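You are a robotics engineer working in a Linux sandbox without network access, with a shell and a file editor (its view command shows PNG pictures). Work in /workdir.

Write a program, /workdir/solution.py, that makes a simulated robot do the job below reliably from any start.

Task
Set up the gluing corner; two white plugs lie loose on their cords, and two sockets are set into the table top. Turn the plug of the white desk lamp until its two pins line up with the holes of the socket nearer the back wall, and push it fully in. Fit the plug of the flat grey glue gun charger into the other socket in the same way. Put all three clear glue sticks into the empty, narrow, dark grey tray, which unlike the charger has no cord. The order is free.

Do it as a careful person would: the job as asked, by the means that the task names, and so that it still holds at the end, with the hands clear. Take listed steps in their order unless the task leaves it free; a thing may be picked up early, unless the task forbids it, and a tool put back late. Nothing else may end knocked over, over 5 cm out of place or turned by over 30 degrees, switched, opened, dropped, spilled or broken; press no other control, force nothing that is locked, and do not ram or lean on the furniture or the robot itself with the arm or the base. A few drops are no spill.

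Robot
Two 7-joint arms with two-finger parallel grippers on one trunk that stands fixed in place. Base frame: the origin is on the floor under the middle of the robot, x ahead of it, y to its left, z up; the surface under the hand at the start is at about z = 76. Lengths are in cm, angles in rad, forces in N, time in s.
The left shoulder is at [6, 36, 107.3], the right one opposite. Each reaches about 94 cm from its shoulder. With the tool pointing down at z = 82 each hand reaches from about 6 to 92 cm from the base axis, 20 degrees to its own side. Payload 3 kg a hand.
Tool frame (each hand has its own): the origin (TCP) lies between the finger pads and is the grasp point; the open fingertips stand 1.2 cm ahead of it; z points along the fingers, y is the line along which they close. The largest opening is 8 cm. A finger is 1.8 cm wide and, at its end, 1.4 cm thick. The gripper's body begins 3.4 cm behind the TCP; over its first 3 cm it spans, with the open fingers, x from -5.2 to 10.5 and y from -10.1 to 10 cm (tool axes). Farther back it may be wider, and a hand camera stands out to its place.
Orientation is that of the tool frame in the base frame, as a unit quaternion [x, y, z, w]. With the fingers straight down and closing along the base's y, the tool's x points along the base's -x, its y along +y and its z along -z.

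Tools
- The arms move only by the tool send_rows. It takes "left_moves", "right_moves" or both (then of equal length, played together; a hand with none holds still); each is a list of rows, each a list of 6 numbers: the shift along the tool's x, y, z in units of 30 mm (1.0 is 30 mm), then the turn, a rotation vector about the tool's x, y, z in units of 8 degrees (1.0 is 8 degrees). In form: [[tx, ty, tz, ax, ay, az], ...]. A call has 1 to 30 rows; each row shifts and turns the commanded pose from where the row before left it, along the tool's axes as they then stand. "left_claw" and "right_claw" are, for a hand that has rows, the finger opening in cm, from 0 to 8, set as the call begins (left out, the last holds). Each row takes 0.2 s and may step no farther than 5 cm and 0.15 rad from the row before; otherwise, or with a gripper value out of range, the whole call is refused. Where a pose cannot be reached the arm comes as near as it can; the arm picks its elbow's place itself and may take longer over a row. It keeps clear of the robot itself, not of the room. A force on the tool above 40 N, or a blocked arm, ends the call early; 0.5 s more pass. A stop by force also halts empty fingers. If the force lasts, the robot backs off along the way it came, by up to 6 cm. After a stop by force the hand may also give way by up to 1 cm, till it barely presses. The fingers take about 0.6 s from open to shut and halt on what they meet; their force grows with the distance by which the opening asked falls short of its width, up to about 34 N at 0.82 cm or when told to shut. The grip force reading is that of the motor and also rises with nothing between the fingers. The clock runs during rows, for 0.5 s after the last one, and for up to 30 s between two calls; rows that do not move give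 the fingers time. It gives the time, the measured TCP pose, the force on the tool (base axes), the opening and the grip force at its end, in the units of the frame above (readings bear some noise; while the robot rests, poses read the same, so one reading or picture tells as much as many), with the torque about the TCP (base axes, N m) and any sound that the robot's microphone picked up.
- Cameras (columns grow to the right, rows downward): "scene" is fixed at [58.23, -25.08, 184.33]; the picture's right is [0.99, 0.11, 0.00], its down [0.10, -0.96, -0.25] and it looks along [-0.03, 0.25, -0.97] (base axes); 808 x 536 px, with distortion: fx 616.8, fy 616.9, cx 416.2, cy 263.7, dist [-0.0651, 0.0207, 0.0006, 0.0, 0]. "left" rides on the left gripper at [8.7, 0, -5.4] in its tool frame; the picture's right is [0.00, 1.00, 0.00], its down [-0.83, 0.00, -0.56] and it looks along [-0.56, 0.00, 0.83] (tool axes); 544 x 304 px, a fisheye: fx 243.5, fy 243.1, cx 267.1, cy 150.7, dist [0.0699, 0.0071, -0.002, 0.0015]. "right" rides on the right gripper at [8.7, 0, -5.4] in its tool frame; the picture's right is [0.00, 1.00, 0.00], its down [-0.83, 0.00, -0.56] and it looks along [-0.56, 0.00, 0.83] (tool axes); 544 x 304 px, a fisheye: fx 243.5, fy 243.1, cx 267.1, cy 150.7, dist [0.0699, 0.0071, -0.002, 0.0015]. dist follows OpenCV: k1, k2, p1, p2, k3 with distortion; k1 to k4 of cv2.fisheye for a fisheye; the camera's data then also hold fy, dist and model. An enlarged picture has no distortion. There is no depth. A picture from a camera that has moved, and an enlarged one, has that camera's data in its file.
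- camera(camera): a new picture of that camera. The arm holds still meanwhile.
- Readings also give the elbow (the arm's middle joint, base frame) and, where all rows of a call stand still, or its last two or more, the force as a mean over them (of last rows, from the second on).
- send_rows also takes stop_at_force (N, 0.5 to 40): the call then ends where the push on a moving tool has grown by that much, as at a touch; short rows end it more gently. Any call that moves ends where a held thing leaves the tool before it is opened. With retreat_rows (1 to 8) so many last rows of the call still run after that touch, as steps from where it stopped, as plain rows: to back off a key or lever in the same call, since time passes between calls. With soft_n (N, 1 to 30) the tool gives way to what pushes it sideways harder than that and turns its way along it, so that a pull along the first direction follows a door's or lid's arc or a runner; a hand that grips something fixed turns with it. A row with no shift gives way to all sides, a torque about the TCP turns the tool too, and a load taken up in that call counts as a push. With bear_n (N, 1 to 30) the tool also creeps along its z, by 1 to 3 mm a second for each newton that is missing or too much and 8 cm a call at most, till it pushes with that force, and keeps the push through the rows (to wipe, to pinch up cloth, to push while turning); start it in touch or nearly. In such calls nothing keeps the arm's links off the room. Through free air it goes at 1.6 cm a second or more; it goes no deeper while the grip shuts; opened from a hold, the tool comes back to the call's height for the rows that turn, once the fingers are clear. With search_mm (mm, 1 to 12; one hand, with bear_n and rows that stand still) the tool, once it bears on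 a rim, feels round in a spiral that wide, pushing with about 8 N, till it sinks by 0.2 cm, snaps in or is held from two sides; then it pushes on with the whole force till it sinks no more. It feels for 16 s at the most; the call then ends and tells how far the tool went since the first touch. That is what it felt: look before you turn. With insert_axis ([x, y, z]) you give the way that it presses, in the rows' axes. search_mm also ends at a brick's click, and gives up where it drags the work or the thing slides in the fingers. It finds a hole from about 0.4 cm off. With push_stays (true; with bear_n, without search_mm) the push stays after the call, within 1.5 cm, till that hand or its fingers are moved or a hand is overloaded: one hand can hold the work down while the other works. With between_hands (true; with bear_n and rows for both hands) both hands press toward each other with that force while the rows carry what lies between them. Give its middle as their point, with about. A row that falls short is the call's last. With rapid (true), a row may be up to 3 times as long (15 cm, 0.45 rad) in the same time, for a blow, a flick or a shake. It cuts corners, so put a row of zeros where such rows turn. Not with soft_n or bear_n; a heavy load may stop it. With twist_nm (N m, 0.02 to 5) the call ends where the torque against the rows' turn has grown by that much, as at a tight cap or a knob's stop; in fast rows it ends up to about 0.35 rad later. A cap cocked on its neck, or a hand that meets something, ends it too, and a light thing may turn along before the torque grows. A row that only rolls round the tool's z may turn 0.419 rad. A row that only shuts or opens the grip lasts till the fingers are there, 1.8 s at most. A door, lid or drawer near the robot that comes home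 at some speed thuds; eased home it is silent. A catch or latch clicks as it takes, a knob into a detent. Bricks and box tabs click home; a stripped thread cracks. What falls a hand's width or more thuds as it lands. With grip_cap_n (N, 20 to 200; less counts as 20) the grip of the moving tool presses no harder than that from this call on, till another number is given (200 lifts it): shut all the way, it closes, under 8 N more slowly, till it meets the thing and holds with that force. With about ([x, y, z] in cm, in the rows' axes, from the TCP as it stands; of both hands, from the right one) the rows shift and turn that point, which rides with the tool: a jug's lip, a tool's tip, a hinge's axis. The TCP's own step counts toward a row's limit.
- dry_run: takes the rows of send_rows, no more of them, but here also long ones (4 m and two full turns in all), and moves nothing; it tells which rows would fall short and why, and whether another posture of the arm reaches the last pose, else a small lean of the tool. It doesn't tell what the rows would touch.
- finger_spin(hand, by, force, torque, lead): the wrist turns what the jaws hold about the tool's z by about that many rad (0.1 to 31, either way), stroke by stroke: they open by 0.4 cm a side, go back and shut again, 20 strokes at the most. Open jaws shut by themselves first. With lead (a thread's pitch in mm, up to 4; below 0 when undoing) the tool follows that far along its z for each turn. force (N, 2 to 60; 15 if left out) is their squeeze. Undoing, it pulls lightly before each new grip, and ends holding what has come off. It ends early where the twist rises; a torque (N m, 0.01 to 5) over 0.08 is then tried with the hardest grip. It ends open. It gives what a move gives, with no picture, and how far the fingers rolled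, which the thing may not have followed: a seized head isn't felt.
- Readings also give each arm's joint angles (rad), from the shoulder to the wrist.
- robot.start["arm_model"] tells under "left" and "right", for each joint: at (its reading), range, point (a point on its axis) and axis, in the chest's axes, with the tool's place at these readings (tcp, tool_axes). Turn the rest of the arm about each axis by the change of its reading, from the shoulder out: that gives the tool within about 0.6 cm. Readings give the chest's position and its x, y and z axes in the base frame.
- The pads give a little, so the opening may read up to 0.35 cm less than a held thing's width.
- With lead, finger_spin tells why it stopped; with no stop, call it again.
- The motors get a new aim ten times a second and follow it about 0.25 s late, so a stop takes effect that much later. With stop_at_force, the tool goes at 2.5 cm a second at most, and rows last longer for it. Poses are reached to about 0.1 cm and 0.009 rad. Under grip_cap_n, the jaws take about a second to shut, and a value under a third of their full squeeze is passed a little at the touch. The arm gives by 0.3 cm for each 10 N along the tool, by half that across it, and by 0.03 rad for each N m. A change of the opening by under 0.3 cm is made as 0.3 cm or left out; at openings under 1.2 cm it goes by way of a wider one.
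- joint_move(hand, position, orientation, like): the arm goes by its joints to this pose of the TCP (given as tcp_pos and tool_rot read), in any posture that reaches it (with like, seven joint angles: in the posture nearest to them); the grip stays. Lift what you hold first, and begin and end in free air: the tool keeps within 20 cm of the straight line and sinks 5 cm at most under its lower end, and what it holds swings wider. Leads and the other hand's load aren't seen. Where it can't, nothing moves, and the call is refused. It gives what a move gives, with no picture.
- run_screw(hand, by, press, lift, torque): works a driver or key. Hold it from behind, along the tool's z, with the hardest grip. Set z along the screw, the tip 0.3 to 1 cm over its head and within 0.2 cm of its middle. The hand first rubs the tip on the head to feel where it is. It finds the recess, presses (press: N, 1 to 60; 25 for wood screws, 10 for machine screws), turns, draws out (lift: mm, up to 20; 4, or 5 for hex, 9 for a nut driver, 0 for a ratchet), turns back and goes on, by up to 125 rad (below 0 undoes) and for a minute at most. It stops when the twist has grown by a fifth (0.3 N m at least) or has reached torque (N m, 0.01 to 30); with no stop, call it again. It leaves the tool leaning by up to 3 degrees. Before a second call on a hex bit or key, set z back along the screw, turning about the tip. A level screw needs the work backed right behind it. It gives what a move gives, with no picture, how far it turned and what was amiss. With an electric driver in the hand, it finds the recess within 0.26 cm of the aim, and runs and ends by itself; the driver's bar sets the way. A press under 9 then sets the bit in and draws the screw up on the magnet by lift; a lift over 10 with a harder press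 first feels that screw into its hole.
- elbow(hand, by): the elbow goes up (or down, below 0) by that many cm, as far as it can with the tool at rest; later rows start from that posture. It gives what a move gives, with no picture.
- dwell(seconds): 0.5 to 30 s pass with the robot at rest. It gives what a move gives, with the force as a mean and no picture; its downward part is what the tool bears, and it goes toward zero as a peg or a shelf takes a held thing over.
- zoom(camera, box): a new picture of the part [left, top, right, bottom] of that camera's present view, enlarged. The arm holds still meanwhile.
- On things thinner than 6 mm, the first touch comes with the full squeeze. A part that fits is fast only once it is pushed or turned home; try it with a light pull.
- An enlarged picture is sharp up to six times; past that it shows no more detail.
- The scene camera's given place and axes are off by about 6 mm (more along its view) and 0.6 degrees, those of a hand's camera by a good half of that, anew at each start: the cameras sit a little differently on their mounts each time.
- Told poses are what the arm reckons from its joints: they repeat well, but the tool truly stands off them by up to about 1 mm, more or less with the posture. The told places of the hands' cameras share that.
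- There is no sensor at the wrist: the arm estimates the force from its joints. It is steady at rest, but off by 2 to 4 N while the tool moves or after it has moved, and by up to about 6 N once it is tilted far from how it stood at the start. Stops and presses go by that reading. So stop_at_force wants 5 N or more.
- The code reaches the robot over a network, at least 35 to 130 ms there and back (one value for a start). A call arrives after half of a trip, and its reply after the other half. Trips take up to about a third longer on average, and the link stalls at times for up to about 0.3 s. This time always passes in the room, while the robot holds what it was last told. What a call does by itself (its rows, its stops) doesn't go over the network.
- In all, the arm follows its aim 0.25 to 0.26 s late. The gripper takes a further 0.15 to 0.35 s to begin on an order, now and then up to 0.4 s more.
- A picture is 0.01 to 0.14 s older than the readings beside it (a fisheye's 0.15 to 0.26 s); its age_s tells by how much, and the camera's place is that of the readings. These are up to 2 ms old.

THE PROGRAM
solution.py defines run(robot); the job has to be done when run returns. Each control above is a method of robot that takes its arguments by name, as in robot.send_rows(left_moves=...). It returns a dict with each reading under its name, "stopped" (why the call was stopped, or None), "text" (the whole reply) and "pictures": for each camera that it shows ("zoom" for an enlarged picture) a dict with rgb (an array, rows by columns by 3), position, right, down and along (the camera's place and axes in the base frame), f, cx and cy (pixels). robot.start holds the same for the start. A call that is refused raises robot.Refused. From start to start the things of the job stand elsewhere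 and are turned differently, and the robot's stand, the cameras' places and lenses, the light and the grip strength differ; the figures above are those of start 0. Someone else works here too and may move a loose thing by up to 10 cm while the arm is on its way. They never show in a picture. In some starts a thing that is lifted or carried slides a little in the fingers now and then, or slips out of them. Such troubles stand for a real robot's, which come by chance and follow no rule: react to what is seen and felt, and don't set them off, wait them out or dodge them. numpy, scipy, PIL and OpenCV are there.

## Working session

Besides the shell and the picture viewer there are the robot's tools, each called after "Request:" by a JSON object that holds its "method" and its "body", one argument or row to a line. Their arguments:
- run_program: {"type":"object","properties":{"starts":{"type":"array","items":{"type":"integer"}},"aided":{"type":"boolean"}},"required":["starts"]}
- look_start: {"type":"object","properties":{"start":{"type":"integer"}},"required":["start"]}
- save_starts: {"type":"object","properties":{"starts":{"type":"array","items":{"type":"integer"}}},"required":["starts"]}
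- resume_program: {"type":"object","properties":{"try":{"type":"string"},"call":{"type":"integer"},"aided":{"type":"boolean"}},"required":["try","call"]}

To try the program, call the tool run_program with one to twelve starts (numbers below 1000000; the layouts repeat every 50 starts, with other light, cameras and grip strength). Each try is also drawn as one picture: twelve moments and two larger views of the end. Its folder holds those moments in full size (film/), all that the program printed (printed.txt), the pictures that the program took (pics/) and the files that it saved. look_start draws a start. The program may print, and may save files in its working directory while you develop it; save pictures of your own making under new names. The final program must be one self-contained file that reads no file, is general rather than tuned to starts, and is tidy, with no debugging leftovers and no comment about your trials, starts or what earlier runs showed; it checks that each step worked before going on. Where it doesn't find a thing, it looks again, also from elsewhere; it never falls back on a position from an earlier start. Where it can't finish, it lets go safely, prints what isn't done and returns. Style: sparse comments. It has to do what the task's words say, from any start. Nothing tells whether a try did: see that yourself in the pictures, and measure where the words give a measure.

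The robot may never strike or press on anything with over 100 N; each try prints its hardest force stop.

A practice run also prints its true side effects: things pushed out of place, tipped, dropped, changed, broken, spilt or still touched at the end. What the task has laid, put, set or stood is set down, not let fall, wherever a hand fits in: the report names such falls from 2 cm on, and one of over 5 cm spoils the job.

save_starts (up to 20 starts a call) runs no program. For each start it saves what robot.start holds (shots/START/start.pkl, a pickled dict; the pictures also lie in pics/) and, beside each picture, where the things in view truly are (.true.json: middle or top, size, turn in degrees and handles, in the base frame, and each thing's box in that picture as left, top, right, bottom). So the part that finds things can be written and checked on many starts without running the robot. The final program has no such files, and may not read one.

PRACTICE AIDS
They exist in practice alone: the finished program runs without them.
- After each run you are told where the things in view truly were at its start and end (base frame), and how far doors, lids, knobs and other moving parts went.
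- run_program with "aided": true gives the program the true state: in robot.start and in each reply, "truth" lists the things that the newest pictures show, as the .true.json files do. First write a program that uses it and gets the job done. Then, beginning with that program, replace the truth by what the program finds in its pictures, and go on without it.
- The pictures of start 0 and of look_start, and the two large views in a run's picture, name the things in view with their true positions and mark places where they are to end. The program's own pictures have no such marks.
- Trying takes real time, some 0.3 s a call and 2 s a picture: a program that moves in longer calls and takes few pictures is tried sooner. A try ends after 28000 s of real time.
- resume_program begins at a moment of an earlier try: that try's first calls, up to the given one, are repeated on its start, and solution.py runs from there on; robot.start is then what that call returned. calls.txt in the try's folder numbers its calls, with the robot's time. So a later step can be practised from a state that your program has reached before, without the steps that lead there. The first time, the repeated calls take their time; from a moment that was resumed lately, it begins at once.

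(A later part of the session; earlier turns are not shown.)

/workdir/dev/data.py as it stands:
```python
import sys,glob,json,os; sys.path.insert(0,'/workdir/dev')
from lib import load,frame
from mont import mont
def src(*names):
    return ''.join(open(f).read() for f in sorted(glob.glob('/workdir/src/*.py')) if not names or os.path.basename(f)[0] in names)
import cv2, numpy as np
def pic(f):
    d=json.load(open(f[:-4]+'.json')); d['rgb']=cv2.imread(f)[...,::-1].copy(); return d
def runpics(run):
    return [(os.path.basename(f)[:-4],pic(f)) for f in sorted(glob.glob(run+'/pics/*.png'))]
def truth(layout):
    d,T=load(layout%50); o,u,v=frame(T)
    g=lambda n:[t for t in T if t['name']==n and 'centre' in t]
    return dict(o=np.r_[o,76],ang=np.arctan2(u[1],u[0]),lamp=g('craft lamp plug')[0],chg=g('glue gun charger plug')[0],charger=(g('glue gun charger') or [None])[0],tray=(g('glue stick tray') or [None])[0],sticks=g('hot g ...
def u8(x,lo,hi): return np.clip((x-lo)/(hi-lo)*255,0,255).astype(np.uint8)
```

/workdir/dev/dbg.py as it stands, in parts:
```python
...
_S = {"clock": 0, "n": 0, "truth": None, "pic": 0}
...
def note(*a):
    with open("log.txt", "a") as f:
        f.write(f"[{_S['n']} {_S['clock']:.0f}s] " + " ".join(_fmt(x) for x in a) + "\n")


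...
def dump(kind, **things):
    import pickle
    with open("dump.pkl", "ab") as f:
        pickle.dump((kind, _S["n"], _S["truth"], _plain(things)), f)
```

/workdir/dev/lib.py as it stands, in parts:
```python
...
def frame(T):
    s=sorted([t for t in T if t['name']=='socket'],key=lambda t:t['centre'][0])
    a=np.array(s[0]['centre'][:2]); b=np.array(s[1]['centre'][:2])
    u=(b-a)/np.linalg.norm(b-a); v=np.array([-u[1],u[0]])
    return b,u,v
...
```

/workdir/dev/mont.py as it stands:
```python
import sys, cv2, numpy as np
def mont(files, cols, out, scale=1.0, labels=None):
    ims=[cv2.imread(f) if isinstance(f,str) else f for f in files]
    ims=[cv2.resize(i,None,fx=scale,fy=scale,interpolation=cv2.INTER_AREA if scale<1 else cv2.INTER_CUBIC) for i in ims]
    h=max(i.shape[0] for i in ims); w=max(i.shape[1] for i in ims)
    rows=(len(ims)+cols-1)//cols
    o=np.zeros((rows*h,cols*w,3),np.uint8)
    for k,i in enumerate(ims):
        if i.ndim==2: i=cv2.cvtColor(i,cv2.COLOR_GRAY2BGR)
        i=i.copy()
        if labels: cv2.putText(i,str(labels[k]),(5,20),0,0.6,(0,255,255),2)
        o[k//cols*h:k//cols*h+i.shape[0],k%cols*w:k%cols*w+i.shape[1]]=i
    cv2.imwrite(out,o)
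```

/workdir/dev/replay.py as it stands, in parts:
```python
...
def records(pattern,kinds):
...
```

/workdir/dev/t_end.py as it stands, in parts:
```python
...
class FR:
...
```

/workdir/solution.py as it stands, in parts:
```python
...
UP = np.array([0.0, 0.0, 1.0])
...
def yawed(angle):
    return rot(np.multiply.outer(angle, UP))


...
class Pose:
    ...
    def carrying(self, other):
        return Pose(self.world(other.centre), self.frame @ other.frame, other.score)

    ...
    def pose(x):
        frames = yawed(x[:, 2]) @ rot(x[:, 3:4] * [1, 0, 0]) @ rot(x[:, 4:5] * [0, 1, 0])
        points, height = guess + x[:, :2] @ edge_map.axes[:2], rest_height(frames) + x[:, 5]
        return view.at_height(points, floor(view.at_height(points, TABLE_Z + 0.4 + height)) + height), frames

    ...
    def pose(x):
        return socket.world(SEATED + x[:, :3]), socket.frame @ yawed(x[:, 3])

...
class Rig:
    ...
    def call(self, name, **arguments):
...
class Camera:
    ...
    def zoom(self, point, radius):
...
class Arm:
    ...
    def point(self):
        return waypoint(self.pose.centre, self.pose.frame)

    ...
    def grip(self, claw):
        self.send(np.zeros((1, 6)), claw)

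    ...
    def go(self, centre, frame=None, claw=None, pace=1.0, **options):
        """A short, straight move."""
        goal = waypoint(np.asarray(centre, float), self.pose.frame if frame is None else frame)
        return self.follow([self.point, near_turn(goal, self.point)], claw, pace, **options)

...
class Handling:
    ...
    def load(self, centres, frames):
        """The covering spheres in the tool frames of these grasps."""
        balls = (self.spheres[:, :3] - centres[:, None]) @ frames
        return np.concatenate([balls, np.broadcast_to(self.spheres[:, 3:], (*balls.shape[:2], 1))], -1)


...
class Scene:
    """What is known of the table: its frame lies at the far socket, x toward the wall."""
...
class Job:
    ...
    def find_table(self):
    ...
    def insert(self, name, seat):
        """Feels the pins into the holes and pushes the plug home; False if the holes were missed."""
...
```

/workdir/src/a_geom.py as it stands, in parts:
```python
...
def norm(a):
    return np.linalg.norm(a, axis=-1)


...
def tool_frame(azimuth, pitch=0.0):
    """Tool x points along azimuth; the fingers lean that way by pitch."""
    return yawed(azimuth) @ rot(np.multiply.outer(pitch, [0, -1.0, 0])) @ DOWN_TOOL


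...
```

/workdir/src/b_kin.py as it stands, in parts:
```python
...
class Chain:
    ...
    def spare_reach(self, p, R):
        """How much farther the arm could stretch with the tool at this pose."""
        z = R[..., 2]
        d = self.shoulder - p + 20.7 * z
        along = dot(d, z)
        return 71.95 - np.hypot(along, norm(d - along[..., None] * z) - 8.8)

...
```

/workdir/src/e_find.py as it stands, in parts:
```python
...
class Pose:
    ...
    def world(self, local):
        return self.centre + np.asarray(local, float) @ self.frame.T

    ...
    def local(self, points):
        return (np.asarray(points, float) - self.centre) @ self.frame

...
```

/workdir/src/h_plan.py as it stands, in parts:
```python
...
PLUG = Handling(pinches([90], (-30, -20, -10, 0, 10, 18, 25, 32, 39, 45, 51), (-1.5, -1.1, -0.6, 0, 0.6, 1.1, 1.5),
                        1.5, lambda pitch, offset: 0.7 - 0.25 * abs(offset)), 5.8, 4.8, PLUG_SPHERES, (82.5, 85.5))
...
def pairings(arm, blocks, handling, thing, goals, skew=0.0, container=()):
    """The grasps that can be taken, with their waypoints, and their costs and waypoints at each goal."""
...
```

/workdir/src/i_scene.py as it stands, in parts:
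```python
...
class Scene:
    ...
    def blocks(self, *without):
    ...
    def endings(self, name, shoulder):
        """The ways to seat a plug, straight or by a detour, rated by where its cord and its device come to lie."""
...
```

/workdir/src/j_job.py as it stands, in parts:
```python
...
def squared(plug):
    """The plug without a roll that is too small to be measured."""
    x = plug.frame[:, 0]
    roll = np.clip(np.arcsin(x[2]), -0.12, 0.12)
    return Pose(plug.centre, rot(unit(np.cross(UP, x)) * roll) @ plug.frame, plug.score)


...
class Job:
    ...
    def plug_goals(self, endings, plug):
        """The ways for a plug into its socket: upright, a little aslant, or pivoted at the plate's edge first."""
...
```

View /workdir/dev/a.png

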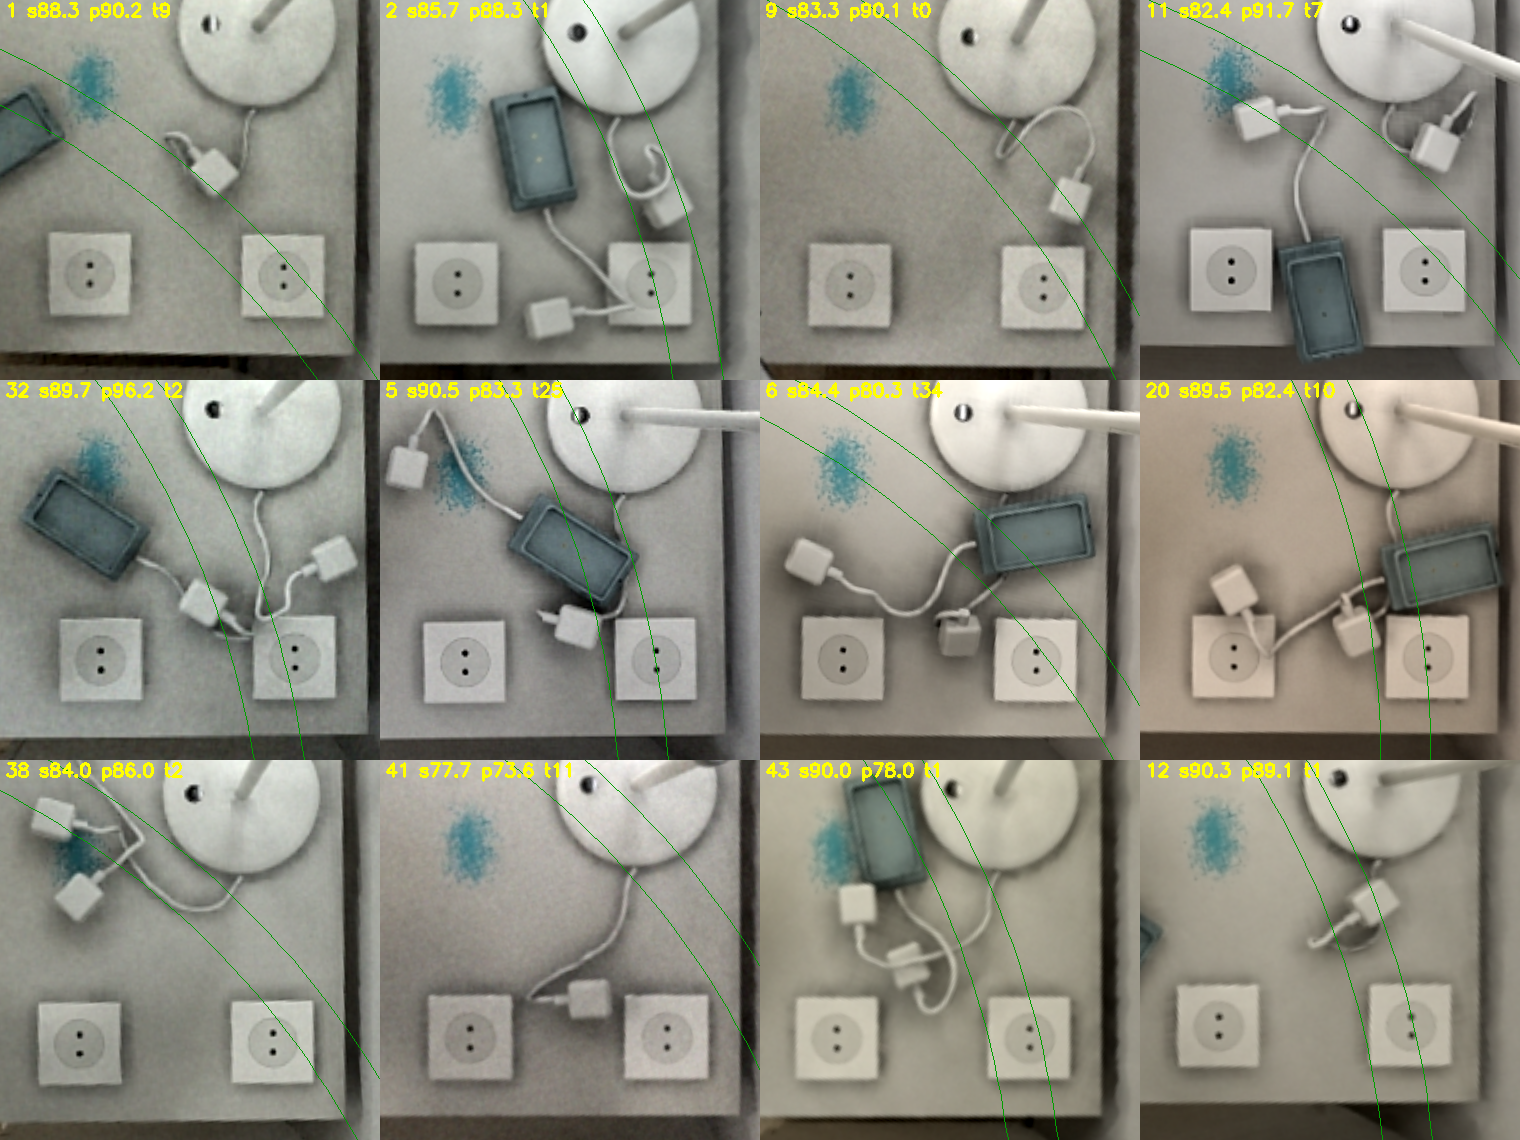

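```bash
cd /workdir && cat src/d_fit.py; sed -n '/^def fit_plug(/,/^def table_view/p' src/e_find.py | head -150; grep -n "^def \|^class \|^[A-Z_]* *[=,]" src/e_find.py
```

```text
# ---------------------------------------------------------------- outline fitting

class EdgeMap:
    """The sharp edges that a picture shows round one place, sorted by direction."""

    BINS = 16

    def __init__(self, view, centre, radius, unseen=0.0):
        self.eye = view.position
        along = unit(centre - self.eye)
        right = unit(np.cross(view.axes[1], along))
        self.axes = np.array([right, np.cross(along, right), along])
        pixel = view.pixel(centre)
        self.step = max(0.7 * pixel, radius / 150)
        self.half = int(radius / self.step)
        self.focal = norm(centre - self.eye) / self.step
        line = np.arange(-self.half, self.half + 1) * self.step
        px = view.project(centre + line[None, :, None] * right + line[:, None, None] * self.axes[1])
        self.seen = ((px > 3) & (px < view.size - 4)).all(-1)
        self.grey = sample(view.log_grey(0.4 * self.step / pixel), px)
        self.width = max(1.0, 1.1 * pixel / self.step)
        fine, wide = (np.abs([cv2.filter2D(self.grey, -1, self.kernel(k, s * self.width))
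                              for k in range(self.BINS)]) for s in (1, 2.2))
        response = np.maximum(fine - 0.8 * wide, 0)
        reach = np.ones((2 * int(2 * self.width) + 1,) * 2)
        noise = np.median(np.abs(fine - wide)[:, self.seen])
        level = cv2.dilate(response.max(0), reach) + 3 * noise + 0.0005
        self.sharp = np.where(self.seen, (response / level) ** 2, np.float32(unseen))
        self.spreads = {}

    def kernel(self, k, width):
        angle = np.pi * k / self.BINS
        y, x = np.mgrid[-12:13, -12:13]
        across, along = x * np.cos(angle) + y * np.sin(angle), y * np.cos(angle) - x * np.sin(angle)
        kernel = across * np.exp(-0.5 * (across / width) ** 2 - 0.5 * (along / 3.5) ** 2)
        return (kernel / (kernel * across).sum()).astype(np.float32)

    def spread(self, slack):
        if slack not in self.spreads:
            maps = self.sharp
            n = int(slack / self.step)
            if n:
                bowl = -0.7 * (np.arange(-n, n + 1) / (n + 0.5)) ** 2
                maps = ndimage.grey_dilation(maps, structure=bowl[None, None])
                maps = ndimage.grey_dilation(maps, structure=bowl[None, :, None])
            self.spreads[slack] = maps
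        return self.spreads[slack]

    def project(self, points):
        local = (points - self.eye) @ self.axes.T
        return local[..., :2] / local[..., 2:] * self.focal + self.half

    def support(self, points, tangents, slack):
        """How well an edge runs through each point along its tangent, from 0 to 1."""
        px = self.project(points)
        way = self.project(points + 0.05 * tangents) - px
        k = np.rint(np.arctan2(way[..., 0], -way[..., 1]) / np.pi * self.BINS).astype(int) % self.BINS
        maps = self.spread(slack)
        px = np.clip(px, 0, 2 * self.half)
        px[..., 1] += k * maps.shape[1]
        return sample(maps.reshape(-1, maps.shape[2]), px)


def climb(score, starts, spread, rounds=6, tries=40, shrink=0.7):
    """Improves each start by a narrowing random search; returns them, best first, with scores."""
    random = np.random.default_rng(0)
    best = np.array(starts, float, ndmin=2)
    count, size = best.shape
    steps = np.tile(np.diag(np.broadcast_to(spread, size).astype(float)), (count, 1, 1))
    mean, rows, elite = best.copy(), np.arange(count), max(tries // 6, 3)
    for _ in range(rounds):
        trials = mean[:, None] + random.standard_normal((count, tries, steps.shape[1])) @ steps
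        trials[:, 0], trials[:, 1] = best, mean
        values = score(trials.reshape(-1, size)).reshape(count, tries)
        order = np.argsort(-values, axis=1)[:, :elite]
        chosen = trials[rows[:, None], order]
        moved = (chosen - mean[:, None]) * 0.5 / np.sqrt(elite)
        steps = np.linalg.qr(np.concatenate([steps * shrink, moved], 1), mode="r")
        best, mean, top = chosen[:, 0], chosen.mean(1), values[rows, order[:, 0]]
    order = np.argsort(-top)
    return best[order], top[order]


PLUG_HALF = np.array([1.8, 2.0, 1.2])
PLUG_ROUND, PIN_RADIUS = 0.62, 0.21
PIN_LENGTH, PIN_TIPS = 1.9, np.array([[-0.95, 0, -3.1], [0.95, 0, -3.1]])
PIN_ENDS = np.array([0, 0, -2.9])
SEATED = np.array([0, 0, PLUG_HALF[2]])
SLEEVE_END, SLEEVE_RADIUS = np.array([0, -3.35, 0.15]), 0.55


def box_edges(half, counts):
    """Points on a box's edges, each with its direction, outward diagonal and share of length."""
    rows = []
    for axis, count in enumerate(counts):
        for signs in itertools.product((-1, 1), repeat=2):
            out = np.insert(np.array(signs, float), axis, 0)
            way = np.eye(3)[axis]
            for t in (np.arange(count) + 0.5) / count * 2 - 1:
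                rows.append([*(out + t * way) * half, *way, *out, 2 * half[axis] / count])
    rows = np.array(rows)
    return rows[:, :3], rows[:, 3:6], rows[:, 6:9], rows[:, 9]


class PlugShape:
    """Outline of a plug: a rounded box with pins toward -z and the cord's sleeve toward -y."""

    def __init__(self, density):
        core = PLUG_HALF - PLUG_ROUND
        points, ways, outs, lengths = box_edges(core, (density, density, density // 2))
        rows = [(*point, *way, length, PLUG_ROUND) for point, way, length in zip(points, ways, lengths)]
        corners = np.repeat(list(itertools.product((-1, 1), repeat=3)), 3, 0)
        rows += [(*corner * core, *unit(corner * (1 + np.eye(3)[k % 3])), 0.25, PLUG_ROUND)
                 for k, corner in enumerate(corners)]
        self.outs = np.concatenate([outs, corners])
        self.domed = np.arange(len(rows)) >= len(outs)
        count = density // 2 + 1
        for side in (-1, 1):
            rows += [(0, y, SLEEVE_END[2], 0, side, 0, 2.2 / count, SLEEVE_RADIUS) for y in np.linspace(-2.2, -3.2, count)]
            rows += [(x, 0, z, 0, 0, side, 1.6 / count, PIN_RADIUS)
                     for x in PIN_TIPS[:, 0] for z in np.linspace(-1.45, -2.75, count)]
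        rows += [(*(tip + PIN_RADIUS * UP), 0, 0, -1, 0.8, PIN_RADIUS) for tip in PIN_TIPS]
        self.domed = np.r_[self.domed, np.arange(len(self.outs), len(rows)) >= len(rows) - 2]
        rows = np.array(rows)
        self.points, self.ways, self.lengths, self.radii = rows[:, :3], rows[:, 3:6], rows[:, 6], rows[:, 7:]

    def outline(self, eye):
        """Outline points, their weights and their tangents, for eyes given in the plug's frame."""
        sight = unit(eye[:, None] - self.points)
        normal, n = np.cross(self.ways, sight), len(self.outs)
        weight = norm(normal) * self.lengths
        normal = unit(normal)
        normal[:, self.domed] = np.cross(sight[:, self.domed], normal[:, self.domed])
        normal[:, :n] *= np.sign(dot(normal[:, :n], self.outs))[..., None]
        weight[:, :n] *= (normal[:, :n] * self.outs).min(-1) > -1e-6
        points = self.points + self.radii * normal
        planes = (np.multiply.outer((-1, 1), PLUG_HALF - 0.06)[:, None, None] - points[:, n:]) / (sight[:, n:] + 1e-9)
        weight[:, n:] *= np.maximum(planes.min(0).max(-1), 0) > planes.max(0).min(-1)
        return points, weight, np.cross(normal, sight)

    def match(self, edge_map, centres, frames, slack, floor=-np.inf):
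        """How well a picture's edges follow the outline above a floor, for each pose."""
        points, weight, tangents = self.outline(turned(inv(frames), edge_map.eye - centres))
        points = points @ inv(frames) + centres[:, None]
        weight *= points[..., 2] > floor
        return (edge_map.support(points, tangents @ inv(frames), slack) * weight).sum(1) / (weight.sum(1) + 1)


ROUGH_PLUG, FINE_PLUG = PlugShape(4), PlugShape(8)


def rest_height(frames):
    """Height of a plug's middle over the level surface that it rests on."""
    up = frames[..., 2, :]
    body = np.abs(up) @ (PLUG_HALF - PLUG_ROUND) + PLUG_ROUND
    return np.maximum(np.maximum(body, (-up @ PIN_TIPS.T).max(-1)), SLEEVE_RADIUS - up @ SLEEVE_END)


def fit_plug(view, guess, reach, floor, known=None):
    """Finds the pose of a loose plug near a point, upright or fallen.

    floor gives the height under a place; a known turn counts where the picture hides the cord's sleeve."""
    edge_map = EdgeMap(view, guess, 4.8 + reach)

    def pose(x):
        frames = yawed(x[:, 2]) @ rot(x[:, 3:4] * [1, 0, 0]) @ rot(x[:, 4:5] * [0, 1, 0])
        points, height = guess + x[:, :2] @ edge_map.axes[:2], rest_height(frames) + x[:, 5]
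        return view.at_height(points, floor(view.at_height(points, TABLE_Z + 0.4 + height)) + height), frames

    def score(shape, slack):
        return lambda x: (shape.match(edge_map, *pose(x), slack) - 0.06 * x[:, 3] ** 2
                          - np.minimum(0.15 * x[:, 4] ** 2, 0.04) - 0.015 * np.log1p((x[:, 5] / 0.25) ** 2)
                          - (0 if known is None else 0.12 * (np.cos(x[:, 2] - known) < 0.7)))

    line = np.arange(-reach, reach + 0.01, 0.4)
    yaws = np.arange(24) * np.pi / 12
    starts = []
    for lie, quarter in itertools.product(PLUG_LIES, np.split(yaws, 4)):
        x = np.array([(a, b, yaw, *lie, 0) for a in line for b in line for yaw in quarter])
        starts.append(x[score(ROUGH_PLUG, 0.4)(x).argmax()])
    x, _ = climb(score(ROUGH_PLUG, 0.25), starts, [0.2, 0.2, 0.1, 0.2, 0.12, 0.1], 5, 30)
    x, _ = climb(score(ROUGH_PLUG, 0.15), x[:14], [0.1, 0.1, 0.06, 0.1, 0.08, 0.15], 5)
    x, _ = climb(score(FINE_PLUG, 0.08), x[:7], [0.06, 0.06, 0.04, 0.08, 0.08, 0.3], 8)
    x, values = climb(score(FINE_PLUG, 0), x[:3], [0.02, 0.02, 0.015, 0.03, 0.03, 0.15], 8)
    centres, frames = pose(x)
    return Pose(centres[0], frames[0], values[0])


def fit_plugged(view, socket):
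    """The pose of a plug whose pins are in a socket's holes, however deep."""
    edge_map = EdgeMap(view, socket.centre + 2 * UP, 5.5)

    def pose(x):
        return socket.world(SEATED + x[:, :3]), socket.frame @ yawed(x[:, 3])

    def score(slack):
        return lambda x: (FINE_PLUG.match(edge_map, *pose(x), slack, PLATE_Z + 0.1) - 0.3 * norm(x[:, :2]) ** 2
                          - np.abs(x[:, 2] - np.clip(x[:, 2], -0.1, PIN_LENGTH)) - np.cos(x[:, 3]) ** 2)

    x = [(0, 0, height, turn) for height in (0, 0.5, 1.0, 1.5) for turn in (np.pi / 2, -np.pi / 2)]
    x, _ = climb(score(0.12), x, [0.12, 0.12, 0.15, 0.02])
    x, values = climb(score(0), x[:4], [0.04, 0.04, 0.08, 0.01], 8)
    centres, frames = pose(x)
    return Pose(centres[0], frames[0], values[0])


def fit_held_plug(view, tool, guess, floor=-np.inf, felt=None):
    """A plug's pose in the tool frame; the pads leave it free only in their own plane.

    Seen from above, the outline tells little of its pitch: that comes from the guess, or from
    where the pins were felt along the x of a pose."""
    edge_map = EdgeMap(view, tool.world(guess.centre), 4.6, 0.35)
    flush = rot(np.cross(guess.frame[:, 0], [0, np.sign(guess.frame[1, 0]), 0])) @ guess.frame
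    from_above = unit(tool.carrying(guess).local(view.position))[2] > 0.8

    def pose(x):
        return guess.centre * [1, 0, 1] + x[:, :3], rot(x[:, 3:]) @ flush

    def score(shape, slack):
        def value(x):
            centres, frames = pose(x)
            doubt = np.log1p((x / [1.5, 0.2, 1.5, 0.06, 0.12 if from_above and not felt else 0.7, 0.06]) ** 2).sum(1)
            if felt:
                doubt += (felt.local(tool.world(centres + frames @ PIN_ENDS))[:, 0] / 0.25) ** 2
            return shape.match(edge_map, tool.world(centres), tool.frame @ frames, slack, floor) - 0.03 * doubt
        return value

    line = np.arange(-1.5, 1.51, 0.15)
    pitches = np.radians(np.arange(-40, 41, 5))
    x = np.array(list(itertools.product(line, [0], line, [0], pitches, [0])))
    values = score(ROUGH_PLUG, 0.15)(x).reshape(-1, len(pitches))
    x = x.reshape(-1, len(pitches), 6)[values.argmax(0), np.arange(len(pitches))]
    x, _ = climb(score(FINE_PLUG, 0.08), x, [0.08, 0.05, 0.08, 0.03, 0.04, 0.03], 9)
    x, values = climb(score(FINE_PLUG, 0), x[:6], [0.03, 0.02, 0.03, 0.005, 0.02, 0.005], 12, 60, 0.8)
    centres, frames = pose(x)
    return Pose(centres[0], frames[0], values[0])


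def faint_marks(top, free):
    """Fine detail of the plain surface, and a mask of where the surface is plain."""
    scaled = np.clip((top.grey - np.median(top.grey[free])) * 100 + 170, 0, 255).astype(np.uint8)
    coarse = cv2.medianBlur(scaled, 2 * int(1.0 / top.step) + 1)
    jump = cv2.morphologyEx(coarse, cv2.MORPH_GRADIENT, np.ones((2 * int(0.2 / top.step) + 1,) * 2))
    tint = top.blurred(0.15, top.blue)
    plain = free & top.seen & (jump < 11) & (np.abs(scaled - coarse.astype(int)) < 28)
    plain &= ndimage.binary_erosion(np.abs(tint - np.percentile(tint[free], 65)) < 0.08, border_value=1,
                                    iterations=int(0.2 / top.step) + 1)
    parts, _ = ndimage.label(plain)
    plain &= (np.bincount(parts.ravel()) * top.step ** 2 > 15)[parts]
    weight = plain.astype(np.float32)
    fine, wide = (top.blurred(cm, top.grey * weight) / (top.blurred(cm, weight) + 1e-6) for cm in (0.08, 0.35))
    return (fine - wide) * weight, weight


def stick_candidates(top, free, angles, count):
    """Faint straight marks that are as long as a glue stick and end there."""
    fine, weight = faint_marks(top, free)
    if not weight.any():
        return []
    noise = np.median(np.abs(fine[weight > 0]))
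    height, width = fine.shape
    size = int(np.hypot(height, width))
    cells = lambda cm: int(round(cm / top.step))
    across = lambda image: cv2.blur(image, (1, cells(0.55) * 2 + 1))
    maps = []
    for angle in angles:
        warp = cv2.getRotationMatrix2D((width / 2, height / 2), np.degrees(angle - top.angle), 1)
        warp[:, 2] += (size - np.array([width, height])) / 2
        piece, valid = (cv2.blur(cv2.warpAffine(image, warp, (size, size)), (cells(1.0) * 2 + 1, 1))
                        for image in (fine, weight))
        inner, known = ([np.roll(image, cells(at), 1) for at in (-4, -2, 0, 2, 4)] for image in (piece, valid))
        mean, share = sum(inner) / np.maximum(sum(known), 3), across(sum(known) / 5)
        power = across(mean * mean)
        misfit = across(sum((part - mean * w) ** 2 for part, w in zip(inner, known))) / 5
        beyond = sum(np.abs(across(np.roll(piece, cells(at), 1) * mean)) for at in (-6.4, 6.4))
        beside = np.minimum(np.roll(power, cells(1.3), 0), np.roll(power, -cells(1.3), 0))
        value = (power - misfit - beyond) / (power + 2 * beside + noise ** 2 + (power / 0.04) ** 2 + 1e-9)
        value *= power / (cv2.dilate(power, np.ones((cells(2), 1))) + 1e-12) * np.minimum(share + 0.1, 1)
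        maps.append(cv2.warpAffine(value, warp, (width, height), flags=cv2.WARP_INVERSE_MAP | 1) * free)
    found = []
    for stick in peaks(top, np.array(maps), angles, 1.2, 4 * count):
        if all(segment_gap(stick, other) > 1.0 for other in found):
            found.append(stick)
    return found[:count]


def segment_gap(a, b):
    """Mean distance of one stick's middle part from another stick's line."""
    local = b.local(a.world(np.outer((-2, 0, 2), [1, 0, 0])))
    return box_distance(local[:, :2], np.array([STICK_HALF, 0])).mean()


def fit_stick(view, guess):
    """Refines a stick's place; the score tells how crisp and how well bounded its mark is."""
    step = 0.05
    top = TopView([view], guess.centre, bearing(guess.frame[:, 0]), (-9, 9.01), (-3, 3.01), step)
    fine, weight = faint_marks(top, top.seen)
    along, across = np.arange(-180, 181) * step, np.arange(-40, 41) * step

    def strip(image, slope):
        px = np.stack(np.broadcast_arrays(along + 9, across[:, None] + 3 + slope * along), -1)
        return sample(image, px / step)

    def profile(patch, valid, span):
        return (patch * valid)[:, span].sum(1) / (valid[:, span].sum(1) + 10)

    middle, core = np.abs(along) < 4, np.abs(across) < 1.0
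    slope = max(np.linspace(-0.08, 0.08, 33),
3:SOCKET_SPACING = 19.5
4:PLATE_HALF = np.array([4.2, 4.2])
5:PLATE_Z = TABLE_Z + 0.9
6:HOLES = np.array([[0, -0.95, 0], [0, 0.95, 0]])
7:TRAY_HALF = np.array([6.5, 3.0, 0.9])
8:CHARGER_HALF = np.array([5.9, 3.3, 1.05])
9:CHARGER_RIMS = [((5.9, 3.3), -1.0), ((5.9, 3.3), 0.1), ((4.9, 2.85), 1.05), ((4.55, 2.5), 1.05)]
10:STICK_HALF, STICK_RADIUS = 5.0, 0.35
12:PAD_EDGES = np.array([[[0.88, 0.1, 0.93], [0.88, 0.93, 0.93]], [[0.88, 0.93, 0.73], [0.88, 0.93, -0.58]],
16:class Pose:
40:def rectangle(half, spacing, trim=0.0):
51:def outline_maps(top, outline, angles, blur, floor, image=None):
70:def filled_maps(top, half, angles, image):
78:def peaks(top, maps, angles, apart, count):
91:def table_candidates(views):
104:def fit_socket(view, guess, reach):
129:def table_view(views, table, z, step, along=(-74, 9), across=(-14, 64)):
133:def box_candidates(top, free):
149:def spot(view, points, size):
156:def lamp_candidates(top):
168:def fit_level(score, guess, reach):
181:def fit_tray(view, guess, reach):
196:def fit_charger(view, guess):
214:PLUG_LIES = [(-0.45, 0), (0, 0), (0.45, 0), (0, 1.1), (0, -1.1), (0, 1.57), (0, -1.57), (0, np.pi)]
217:def plug_candidates(top, free, count):
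226:def fit_plug(view, guess, reach, floor, known=None):
256:def fit_plugged(view, socket):
274:def fit_held_plug(view, tool, guess, floor=-np.inf, felt=None):
306:def faint_marks(top, free):
322:def stick_candidates(top, free, angles, count):
354:def segment_gap(a, b):
360:def fit_stick(view, guess):
```

```bash
cd /workdir/dev && sed -n 212,225p ../src/e_find.py; cat > rp.py <<'E'
# helpers to re-plan from a recorded survey
from t_end import *
def job(run,k):
    r=list(records('*'+run,['survey']))[k]; J=Job(FR(truth(r.start)['start'])); J.scene=r.scene
    return J,r.scene,r
def say(pl,S):
    return 'NONE' if not pl else '%.1f p%d o%.1f t%d e%.0f%s'%(pl.cost,np.degrees(np.arcsin(pl.grasp.frame[2,0])),norm(pl.grasp.centre[:2]),np.degrees(pl.goal.turn),pl.goal.ending.cost if pl.goal.ending else -1,(' PIVOT' if pl.goal.facing.any() else '')+(' VIA' if not np.isnan(pl.goal.via[0]) else '')+(' FETCH %s'%S.table.local(pl.goal.centre)[:2].round() if not pl.goal.ending else '')+(' skew %d'%np.degrees(pl.skew) if pl.skew else ''))
E
cat > t1.py <<'E'
from rp import *
for run,k in (('449',1),('418',2),('429',1)):
    J,S,r=job(run,k); arm=J.rig.arms[0]; n='lamp'; B=S.blocks('lamp plug'); P=squared(S.plugs[n]); En=S.endings(n,arm.chain.shoulder)
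    print(run,arm.chain.shoulder,S.table.centre,truth(r.start)['o'],P.centre,np.degrees(P.tilt),[(round(np.degrees(e.turn)),round(e.cost,1)) for e in En])
    G=J.plug_goals(En,P); g,picks,costs,places=pairings(arm,B,PLUG,P,G); print(len(g),costs.min(initial=np.inf))
    for lean in (32,39,45,51):
        f=S.table.frame@tool_frame(0.,np.radians(lean)); p=S.table.world([-1.5,0,1.2+.33+.4]); print(lean,arm.chain.spare_reach(p,f))
E
python3 t1.py
```

```text
# The ways a plug can lie, as its pitch and its roll about the cord.
PLUG_LIES = [(-0.45, 0), (0, 0), (0.45, 0), (0, 1.1), (0, -1.1), (0, 1.57), (0, -1.57), (0, np.pi)]


def plug_candidates(top, free, count):
    angles = np.radians(np.arange(0, 180, 10.0))
    maps = outline_maps(top, rectangle(PLUG_HALF, top.step, 0.4), angles, 0.2, 0.004)
    rough = np.abs(top.blurred(0.1) - top.blurred(0.3))
    maps -= np.minimum(8 * top.blurred(0.6, rough), 0.2)
    grey, blue = (top.blurred(0.6, image) - np.median(image[free]) for image in (top.grey, top.blue))
    return peaks(top, maps * (free & (grey > -0.3) & (np.abs(blue) < 0.055)), angles, 3.0, count)


449 [  6.02 -36.   107.3 ] [ 95.69 -17.29  76.9 ] [ 95.4 -17.3  76. ] [76.57  3.62 78.95] 20.612832834729474 [(177, np.float64(0.0)), (-183, np.float64(29.5)), (-3, np.float64(13.7)), (357, np.float64(10.7)), (357, np.float64(10.6))]
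69 inf
32 -1.4791179924738742
39 -0.6122454250215839
45 -0.18922470088533316
51 -0.06244070245534772
418 [  6.02 -36.   107.29] [ 87.26 -38.35  76.9 ] [ 87.3 -38.3  76. ] [ 81.79 -15.32  78.12] 61.15240375002593 [(66, np.float64(0.0)), (-294, np.float64(19.7)), (-114, np.float64(32.8)), (246, np.float64(7.8))]
0 inf
32 6.470026534268953
39 7.2334007037161
45 7.715878799563043
51 8.052930115116688
429 [  6.01 -35.97 107.31] [ 96.51 -21.82  76.9 ] [ 95.9 -21.9  76. ] [ 88.88 -10.07  79.2 ] 0.9408154779781867 [(105, np.float64(0.0)), (-255, np.float64(10.9)), (-75, np.float64(6.6)), (285, np.float64(3.3))]
0 inf
32 -1.4585440880849916
39 -0.5945894895039316
45 -0.17845348166623864
51 -0.06494054138795491
```

```bash
cd /workdir && cat > dev/exp.py <<'E'
# exp.py SCRIPT [RUN SURVEY_INDEX]: experiment build; embeds the arm model, cameras and a recorded scene
import sys,glob,pickle,base64; sys.path.insert(0,'/workdir/dev')
from data import *
st=truth(0)['start']
keep={'arm_model':st['arm_model'],'chest position':st['chest position']}
scene=None
if len(sys.argv)>2:
    run=glob.glob('/workdir/runs/*'+sys.argv[2])[-1]; R=[]
    with open(run+'/dump.pkl','rb') as f:
        try:
            while True: R.append(pickle.load(f))
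        except EOFError: pass
    scene=[r for r in R if r[0]=='survey'][int(sys.argv[3])][3][1]['scene']
s=src()+open('/workdir/dev/dbg.py').read()+'''
import pickle,base64
_KEEP,_SCENE=pickle.loads(base64.b64decode(%r))
def _make(x):
    t,v=x
    if t=='pose': return Pose(*v)
    if t=='scene':
        o=Scene(_make(v['table'])); vars(o).update({k:_make(w) for k,w in v.items()}); return o
    if t=='dict': return {k:_make(w) for k,w in v.items()}
    if t=='list': return [_make(w) for w in v]
    return v
def tr(J,name,cam="right"):
    J.rig.call("camera",camera=cam)
    t=[t for t in _S["truth"] if t["name"].endswith(name) and "centre" in t]
    return t[0] if t else None
def show(J,tag,name="lamp plug",cam="right"):
    t=tr(J,name,cam); a=J.rig.arms[0]
    note(tag,"gap %%.2f"%%a.gap,"F",a.force,"tcp",a.pose.centre,"yaw %%.0f"%%np.degrees(a.point[5]),t and (t["centre"],t["yaw"],t["tilt"],norm(np.array(t["centre"][:2])-[6,-36]))); return t
class _R:
    def __init__(s,robot):
        s.robot=robot; s.start={**robot.start,**robot.dwell(seconds=0.5),**_KEEP}
        s.start['pictures']={c:robot.camera(camera=c)['pictures'][c] for c in('scene','left','right')}
    def __getattr__(s,k): return getattr(s.robot,k)
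def setup(robot):
    J=Job(_R(robot))
    if _SCENE:
        J.scene=_make(_SCENE)
        for n,h in J.scene.homes.items(): J.scene.plugs[n]=h
    else: J.find_table()
    J.stowed=3
    return J
''' % base64.b64encode(pickle.dumps((keep,scene)))+open(sys.argv[1]).read()
compile(s,'solution.py','exec'); open('/workdir/solution.py','w').write(s)
E
cat > dev/e1.py <<'E'
def run(robot):
    J=setup(robot); a=J.rig.arms[0]; S=J.scene
    t=show(J,"hover")
    plug=Pose(np.r_[t["centre"][:2],79.05],yawed(np.radians(t["yaw"])))
    g=[g for g in PLUG.grasps if abs(g.centre[1]+1.1)<.01 and abs(np.degrees(np.arcsin(g.frame[2,0]))-45)<1 and g.frame[1,0]>0][0]
    tool=plug.carrying(g); tool.frame=yawed(np.radians(11))@tool.frame
    for h in (4,2,1,0):
        a.go(tool.centre+h*UP,tool.frame,5.8,pace=0.4); show(J,"h%d"%h)
    J.rig.overhead.zoom(plug.centre,15)
    a.grip(0); show(J,"shut")
E
python3 dev/exp.py dev/e1.py 025_start408 2; sed -n 108,116p runs/025_start408/calls.txt | cut -c1-150
```

```text
108 170.6 s zoom
109 177.7 s send_rows
110 179.4 s send_rows
111 179.5 s zoom
112 182.2 s send_rows
113 184.1 s send_rows
114 185.8 s send_rows
115 186.6 s send_rows
116 188.2 s send_rows
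```

Request:
{"method": "resume_program", "body": {
  "try": "025_start408",
  "call": 111,
  "aided": true
}}

```text
start 408: the program ran to its end; ended at 188 s after 16 calls; force stops 0; side effects: task lamp plug is still touched; task lamp cord is still touched; picture: runs/026_start408/film.png
truly, at the start (base frame, cm): glue gun charger plug middle [69.8, -36.8, 78.1], turned 133.0 degrees; socket middle [73.4, -32.0, 75.8], turned -130.0 degrees; craft lamp plug middle [95.3, -40.3, 78.1], turned -136.0 degrees; socket middle [88.3, -44.5, 75.8], turned -130.0 degrees; hot glue stick middle [63.5, 26.9, 76.3], turned -8.0 degrees; glue stick tray top [61.8, 7.3, 76.2], turned -53.0 degrees; hot glue stick middle [66.0, -5.4, 76.3], turned -51.0 degrees; hot glue stick middle [48.2, 19.0, 76.3], turned 51.0 degrees; glue gun charger cord middle [76.3, -30.4, 78.1]; polishing cloth middle [48.3, -58.1, 88.3], its own corners [[46.9, -39.9, 88.3], [30.6, -58.7, 88.3], [49.4, -75.5, 88.3], [65.8, -56.6, 88.4]], 100% lying open; spray paint button middle [72.4, -61.1, 104.4], slid to -0.0 (shut 0.0, open 0.2); silver spray paint middle [72.4, -61.1, 95.8], turned -130.0 degrees; glue stick tray middle [61.8, 7.3, 76.9], turned -53.0 degrees; glue gun charger middle [88.3, -30.0, 77.1], turned -164.0 degrees; spray bottle trigger middle [64.9, -68.4, 110.5], turned to -0.0 degrees (shut 0.0, open 20.0); craft lamp cord middle [91.0, -31.9, 79.8]
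truly, at the end (base frame, cm): glue gun charger plug middle [73.4, -32.0, 77.2], turned -130.0 degrees; socket middle [73.4, -32.0, 75.8], turned -130.0 degrees; craft lamp plug middle [95.5, -40.0, 78.3], turned -126.0 degrees; socket middle [88.3, -44.5, 75.8], turned -130.0 degrees; hot glue stick middle [62.9, 8.1, 76.6], turned -54.0 degrees; glue stick tray top [61.8, 7.3, 76.2], turned -53.0 degrees; hot glue stick middle [61.9, 7.5, 76.6], turned -54.0 degrees; hot glue stick middle [60.6, 6.2, 76.6], turned 126.0 degrees; craft lamp cord middle [90.4, -31.9, 78.2]; craft lamp middle [102.1, -23.4, 95.9], turned -130.0 degrees; lamp key middle [98.4, -20.4, 78.0], slid to -0.0 (shut 0.0, open 0.2); glue gun charger middle [77.9, -22.9, 77.5], turned -154.0 degrees; glue gun charger cord middle [68.1, -26.6, 77.6]; silver spray paint middle [72.4, -61.1, 95.8], turned -130.0 degrees; plain butterfly candle holder middle [112.3, -5.9, 81.4], turned -138.0 degrees; spray paint button middle [72.4, -61.1, 104.4], slid to -0.0 (shut 0.0, open 0.2)
truly, parts that move: spray paint button slides from 0 (shut) to 2 (open) mm: -0 at the start, -0 to -0 on the way, -0 at the end; spray bottle trigger turns from 0 (shut) to 20 (open) degrees: -0 at the start, -0 to -0 on the way, -0 at the end; lamp key slides from 0 (shut) to 2 (open) mm: -0 at the start, -0 to -0 on the way, -0 at the end; top craft chest drawer slides from 0 (shut) to 343 (open) mm: 0 at the start, 0 to 0 on the way, 0 at the end; second left findings cabinet drawer slides from 0 (shut) to 125 (open) mm: 0 at the start, 0 to 0 on the way, 0 at the end; top left findings cabinet drawer slides from 0 (shut) to 125 (open) mm: 0 at the start, 0 to 0 on the way, 0 at the end; glue gun trigger slides from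 0 (shut) to 8 (open) mm: -0 at the start, -0 to -0 on the way, -0 at the end
```

```bash
cd /workdir && cat runs/026_start408/log.txt; cat > dev/mo.py <<'E'
# mo.py RUN cols first[:last] : montage of a run's pictures
import sys,glob,cv2,numpy as np
F=sorted(glob.glob(glob.glob('/workdir/runs/'+sys.argv[1]+'*')[-1]+'/pics/*.png')); F=F[slice(*[int(x) if x else None for x in sys.argv[3].split(':')])]
c=int(sys.argv[2]); W=1560//c; H=int(W*float(sys.argv[4] if len(sys.argv)>4 else 0.62)); I=[]
for f in F:
    im=cv2.imread(f); s=min(W/im.shape[1],H/im.shape[0]); im=cv2.resize(im,None,fx=s,fy=s,interpolation=cv2.INTER_AREA)[:H,:W]; o=np.zeros((H,W,3),np.uint8); o[:im.shape[0],:im.shape[1]]=np.clip(im*(150/np.median(im)),0,255); cv2.putText(o,f.split('/')[-1][:-4],(4,16),0,0.55,(0,255,255),2); I.append(o)
I+=[I[0]*0]*(-len(I)%c); cv2.imwrite('/workdir/dev/a.png',np.vstack([np.hstack(I[i:i+c]) for i in range(0,len(I),c)]))
E
python3 dev/mo.py 026 3 -6:
```

```text
[1 0s] hover gap 5.80 F [-0.29 0.44 -0.88] tcp [94.83 -39.94 86.48] yaw -24 ((95.20 -40.30 78.10) -136.00 1 89.30)
[3 183s] h4 gap 5.80 F [0.10 2.30 1.60] tcp [94.42 -39.47 83.44] yaw -35 ((95.20 -40.30 78.10) -136.00 1 89.30)
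[5 184s] h2 gap 5.80 F [-1.60 1.20 1.80] tcp [94.44 -39.57 81.49] yaw -35 ((95.10 -40.20 78.10) -135.00 5 89.20)
[7 185s] h1 gap 5.80 F [-0.30 0.60 1.40] tcp [94.47 -39.46 80.57] yaw -35 ((95.00 -40.30 78.20) -136.00 15 89.10)
[9 186s] h0 gap 5.80 F [-1.90 1.00 0.10] tcp [94.42 -39.49 79.49] yaw -35 ((95.20 -40.30 78.30) -133.00 31 89.30)
[12 187s] shut gap 4.12 F [-2.01 1.19 -0.12] tcp [94.42 -39.49 79.42] yaw -35 ((95.50 -40.00 78.30) -126.00 25 89.59)
```

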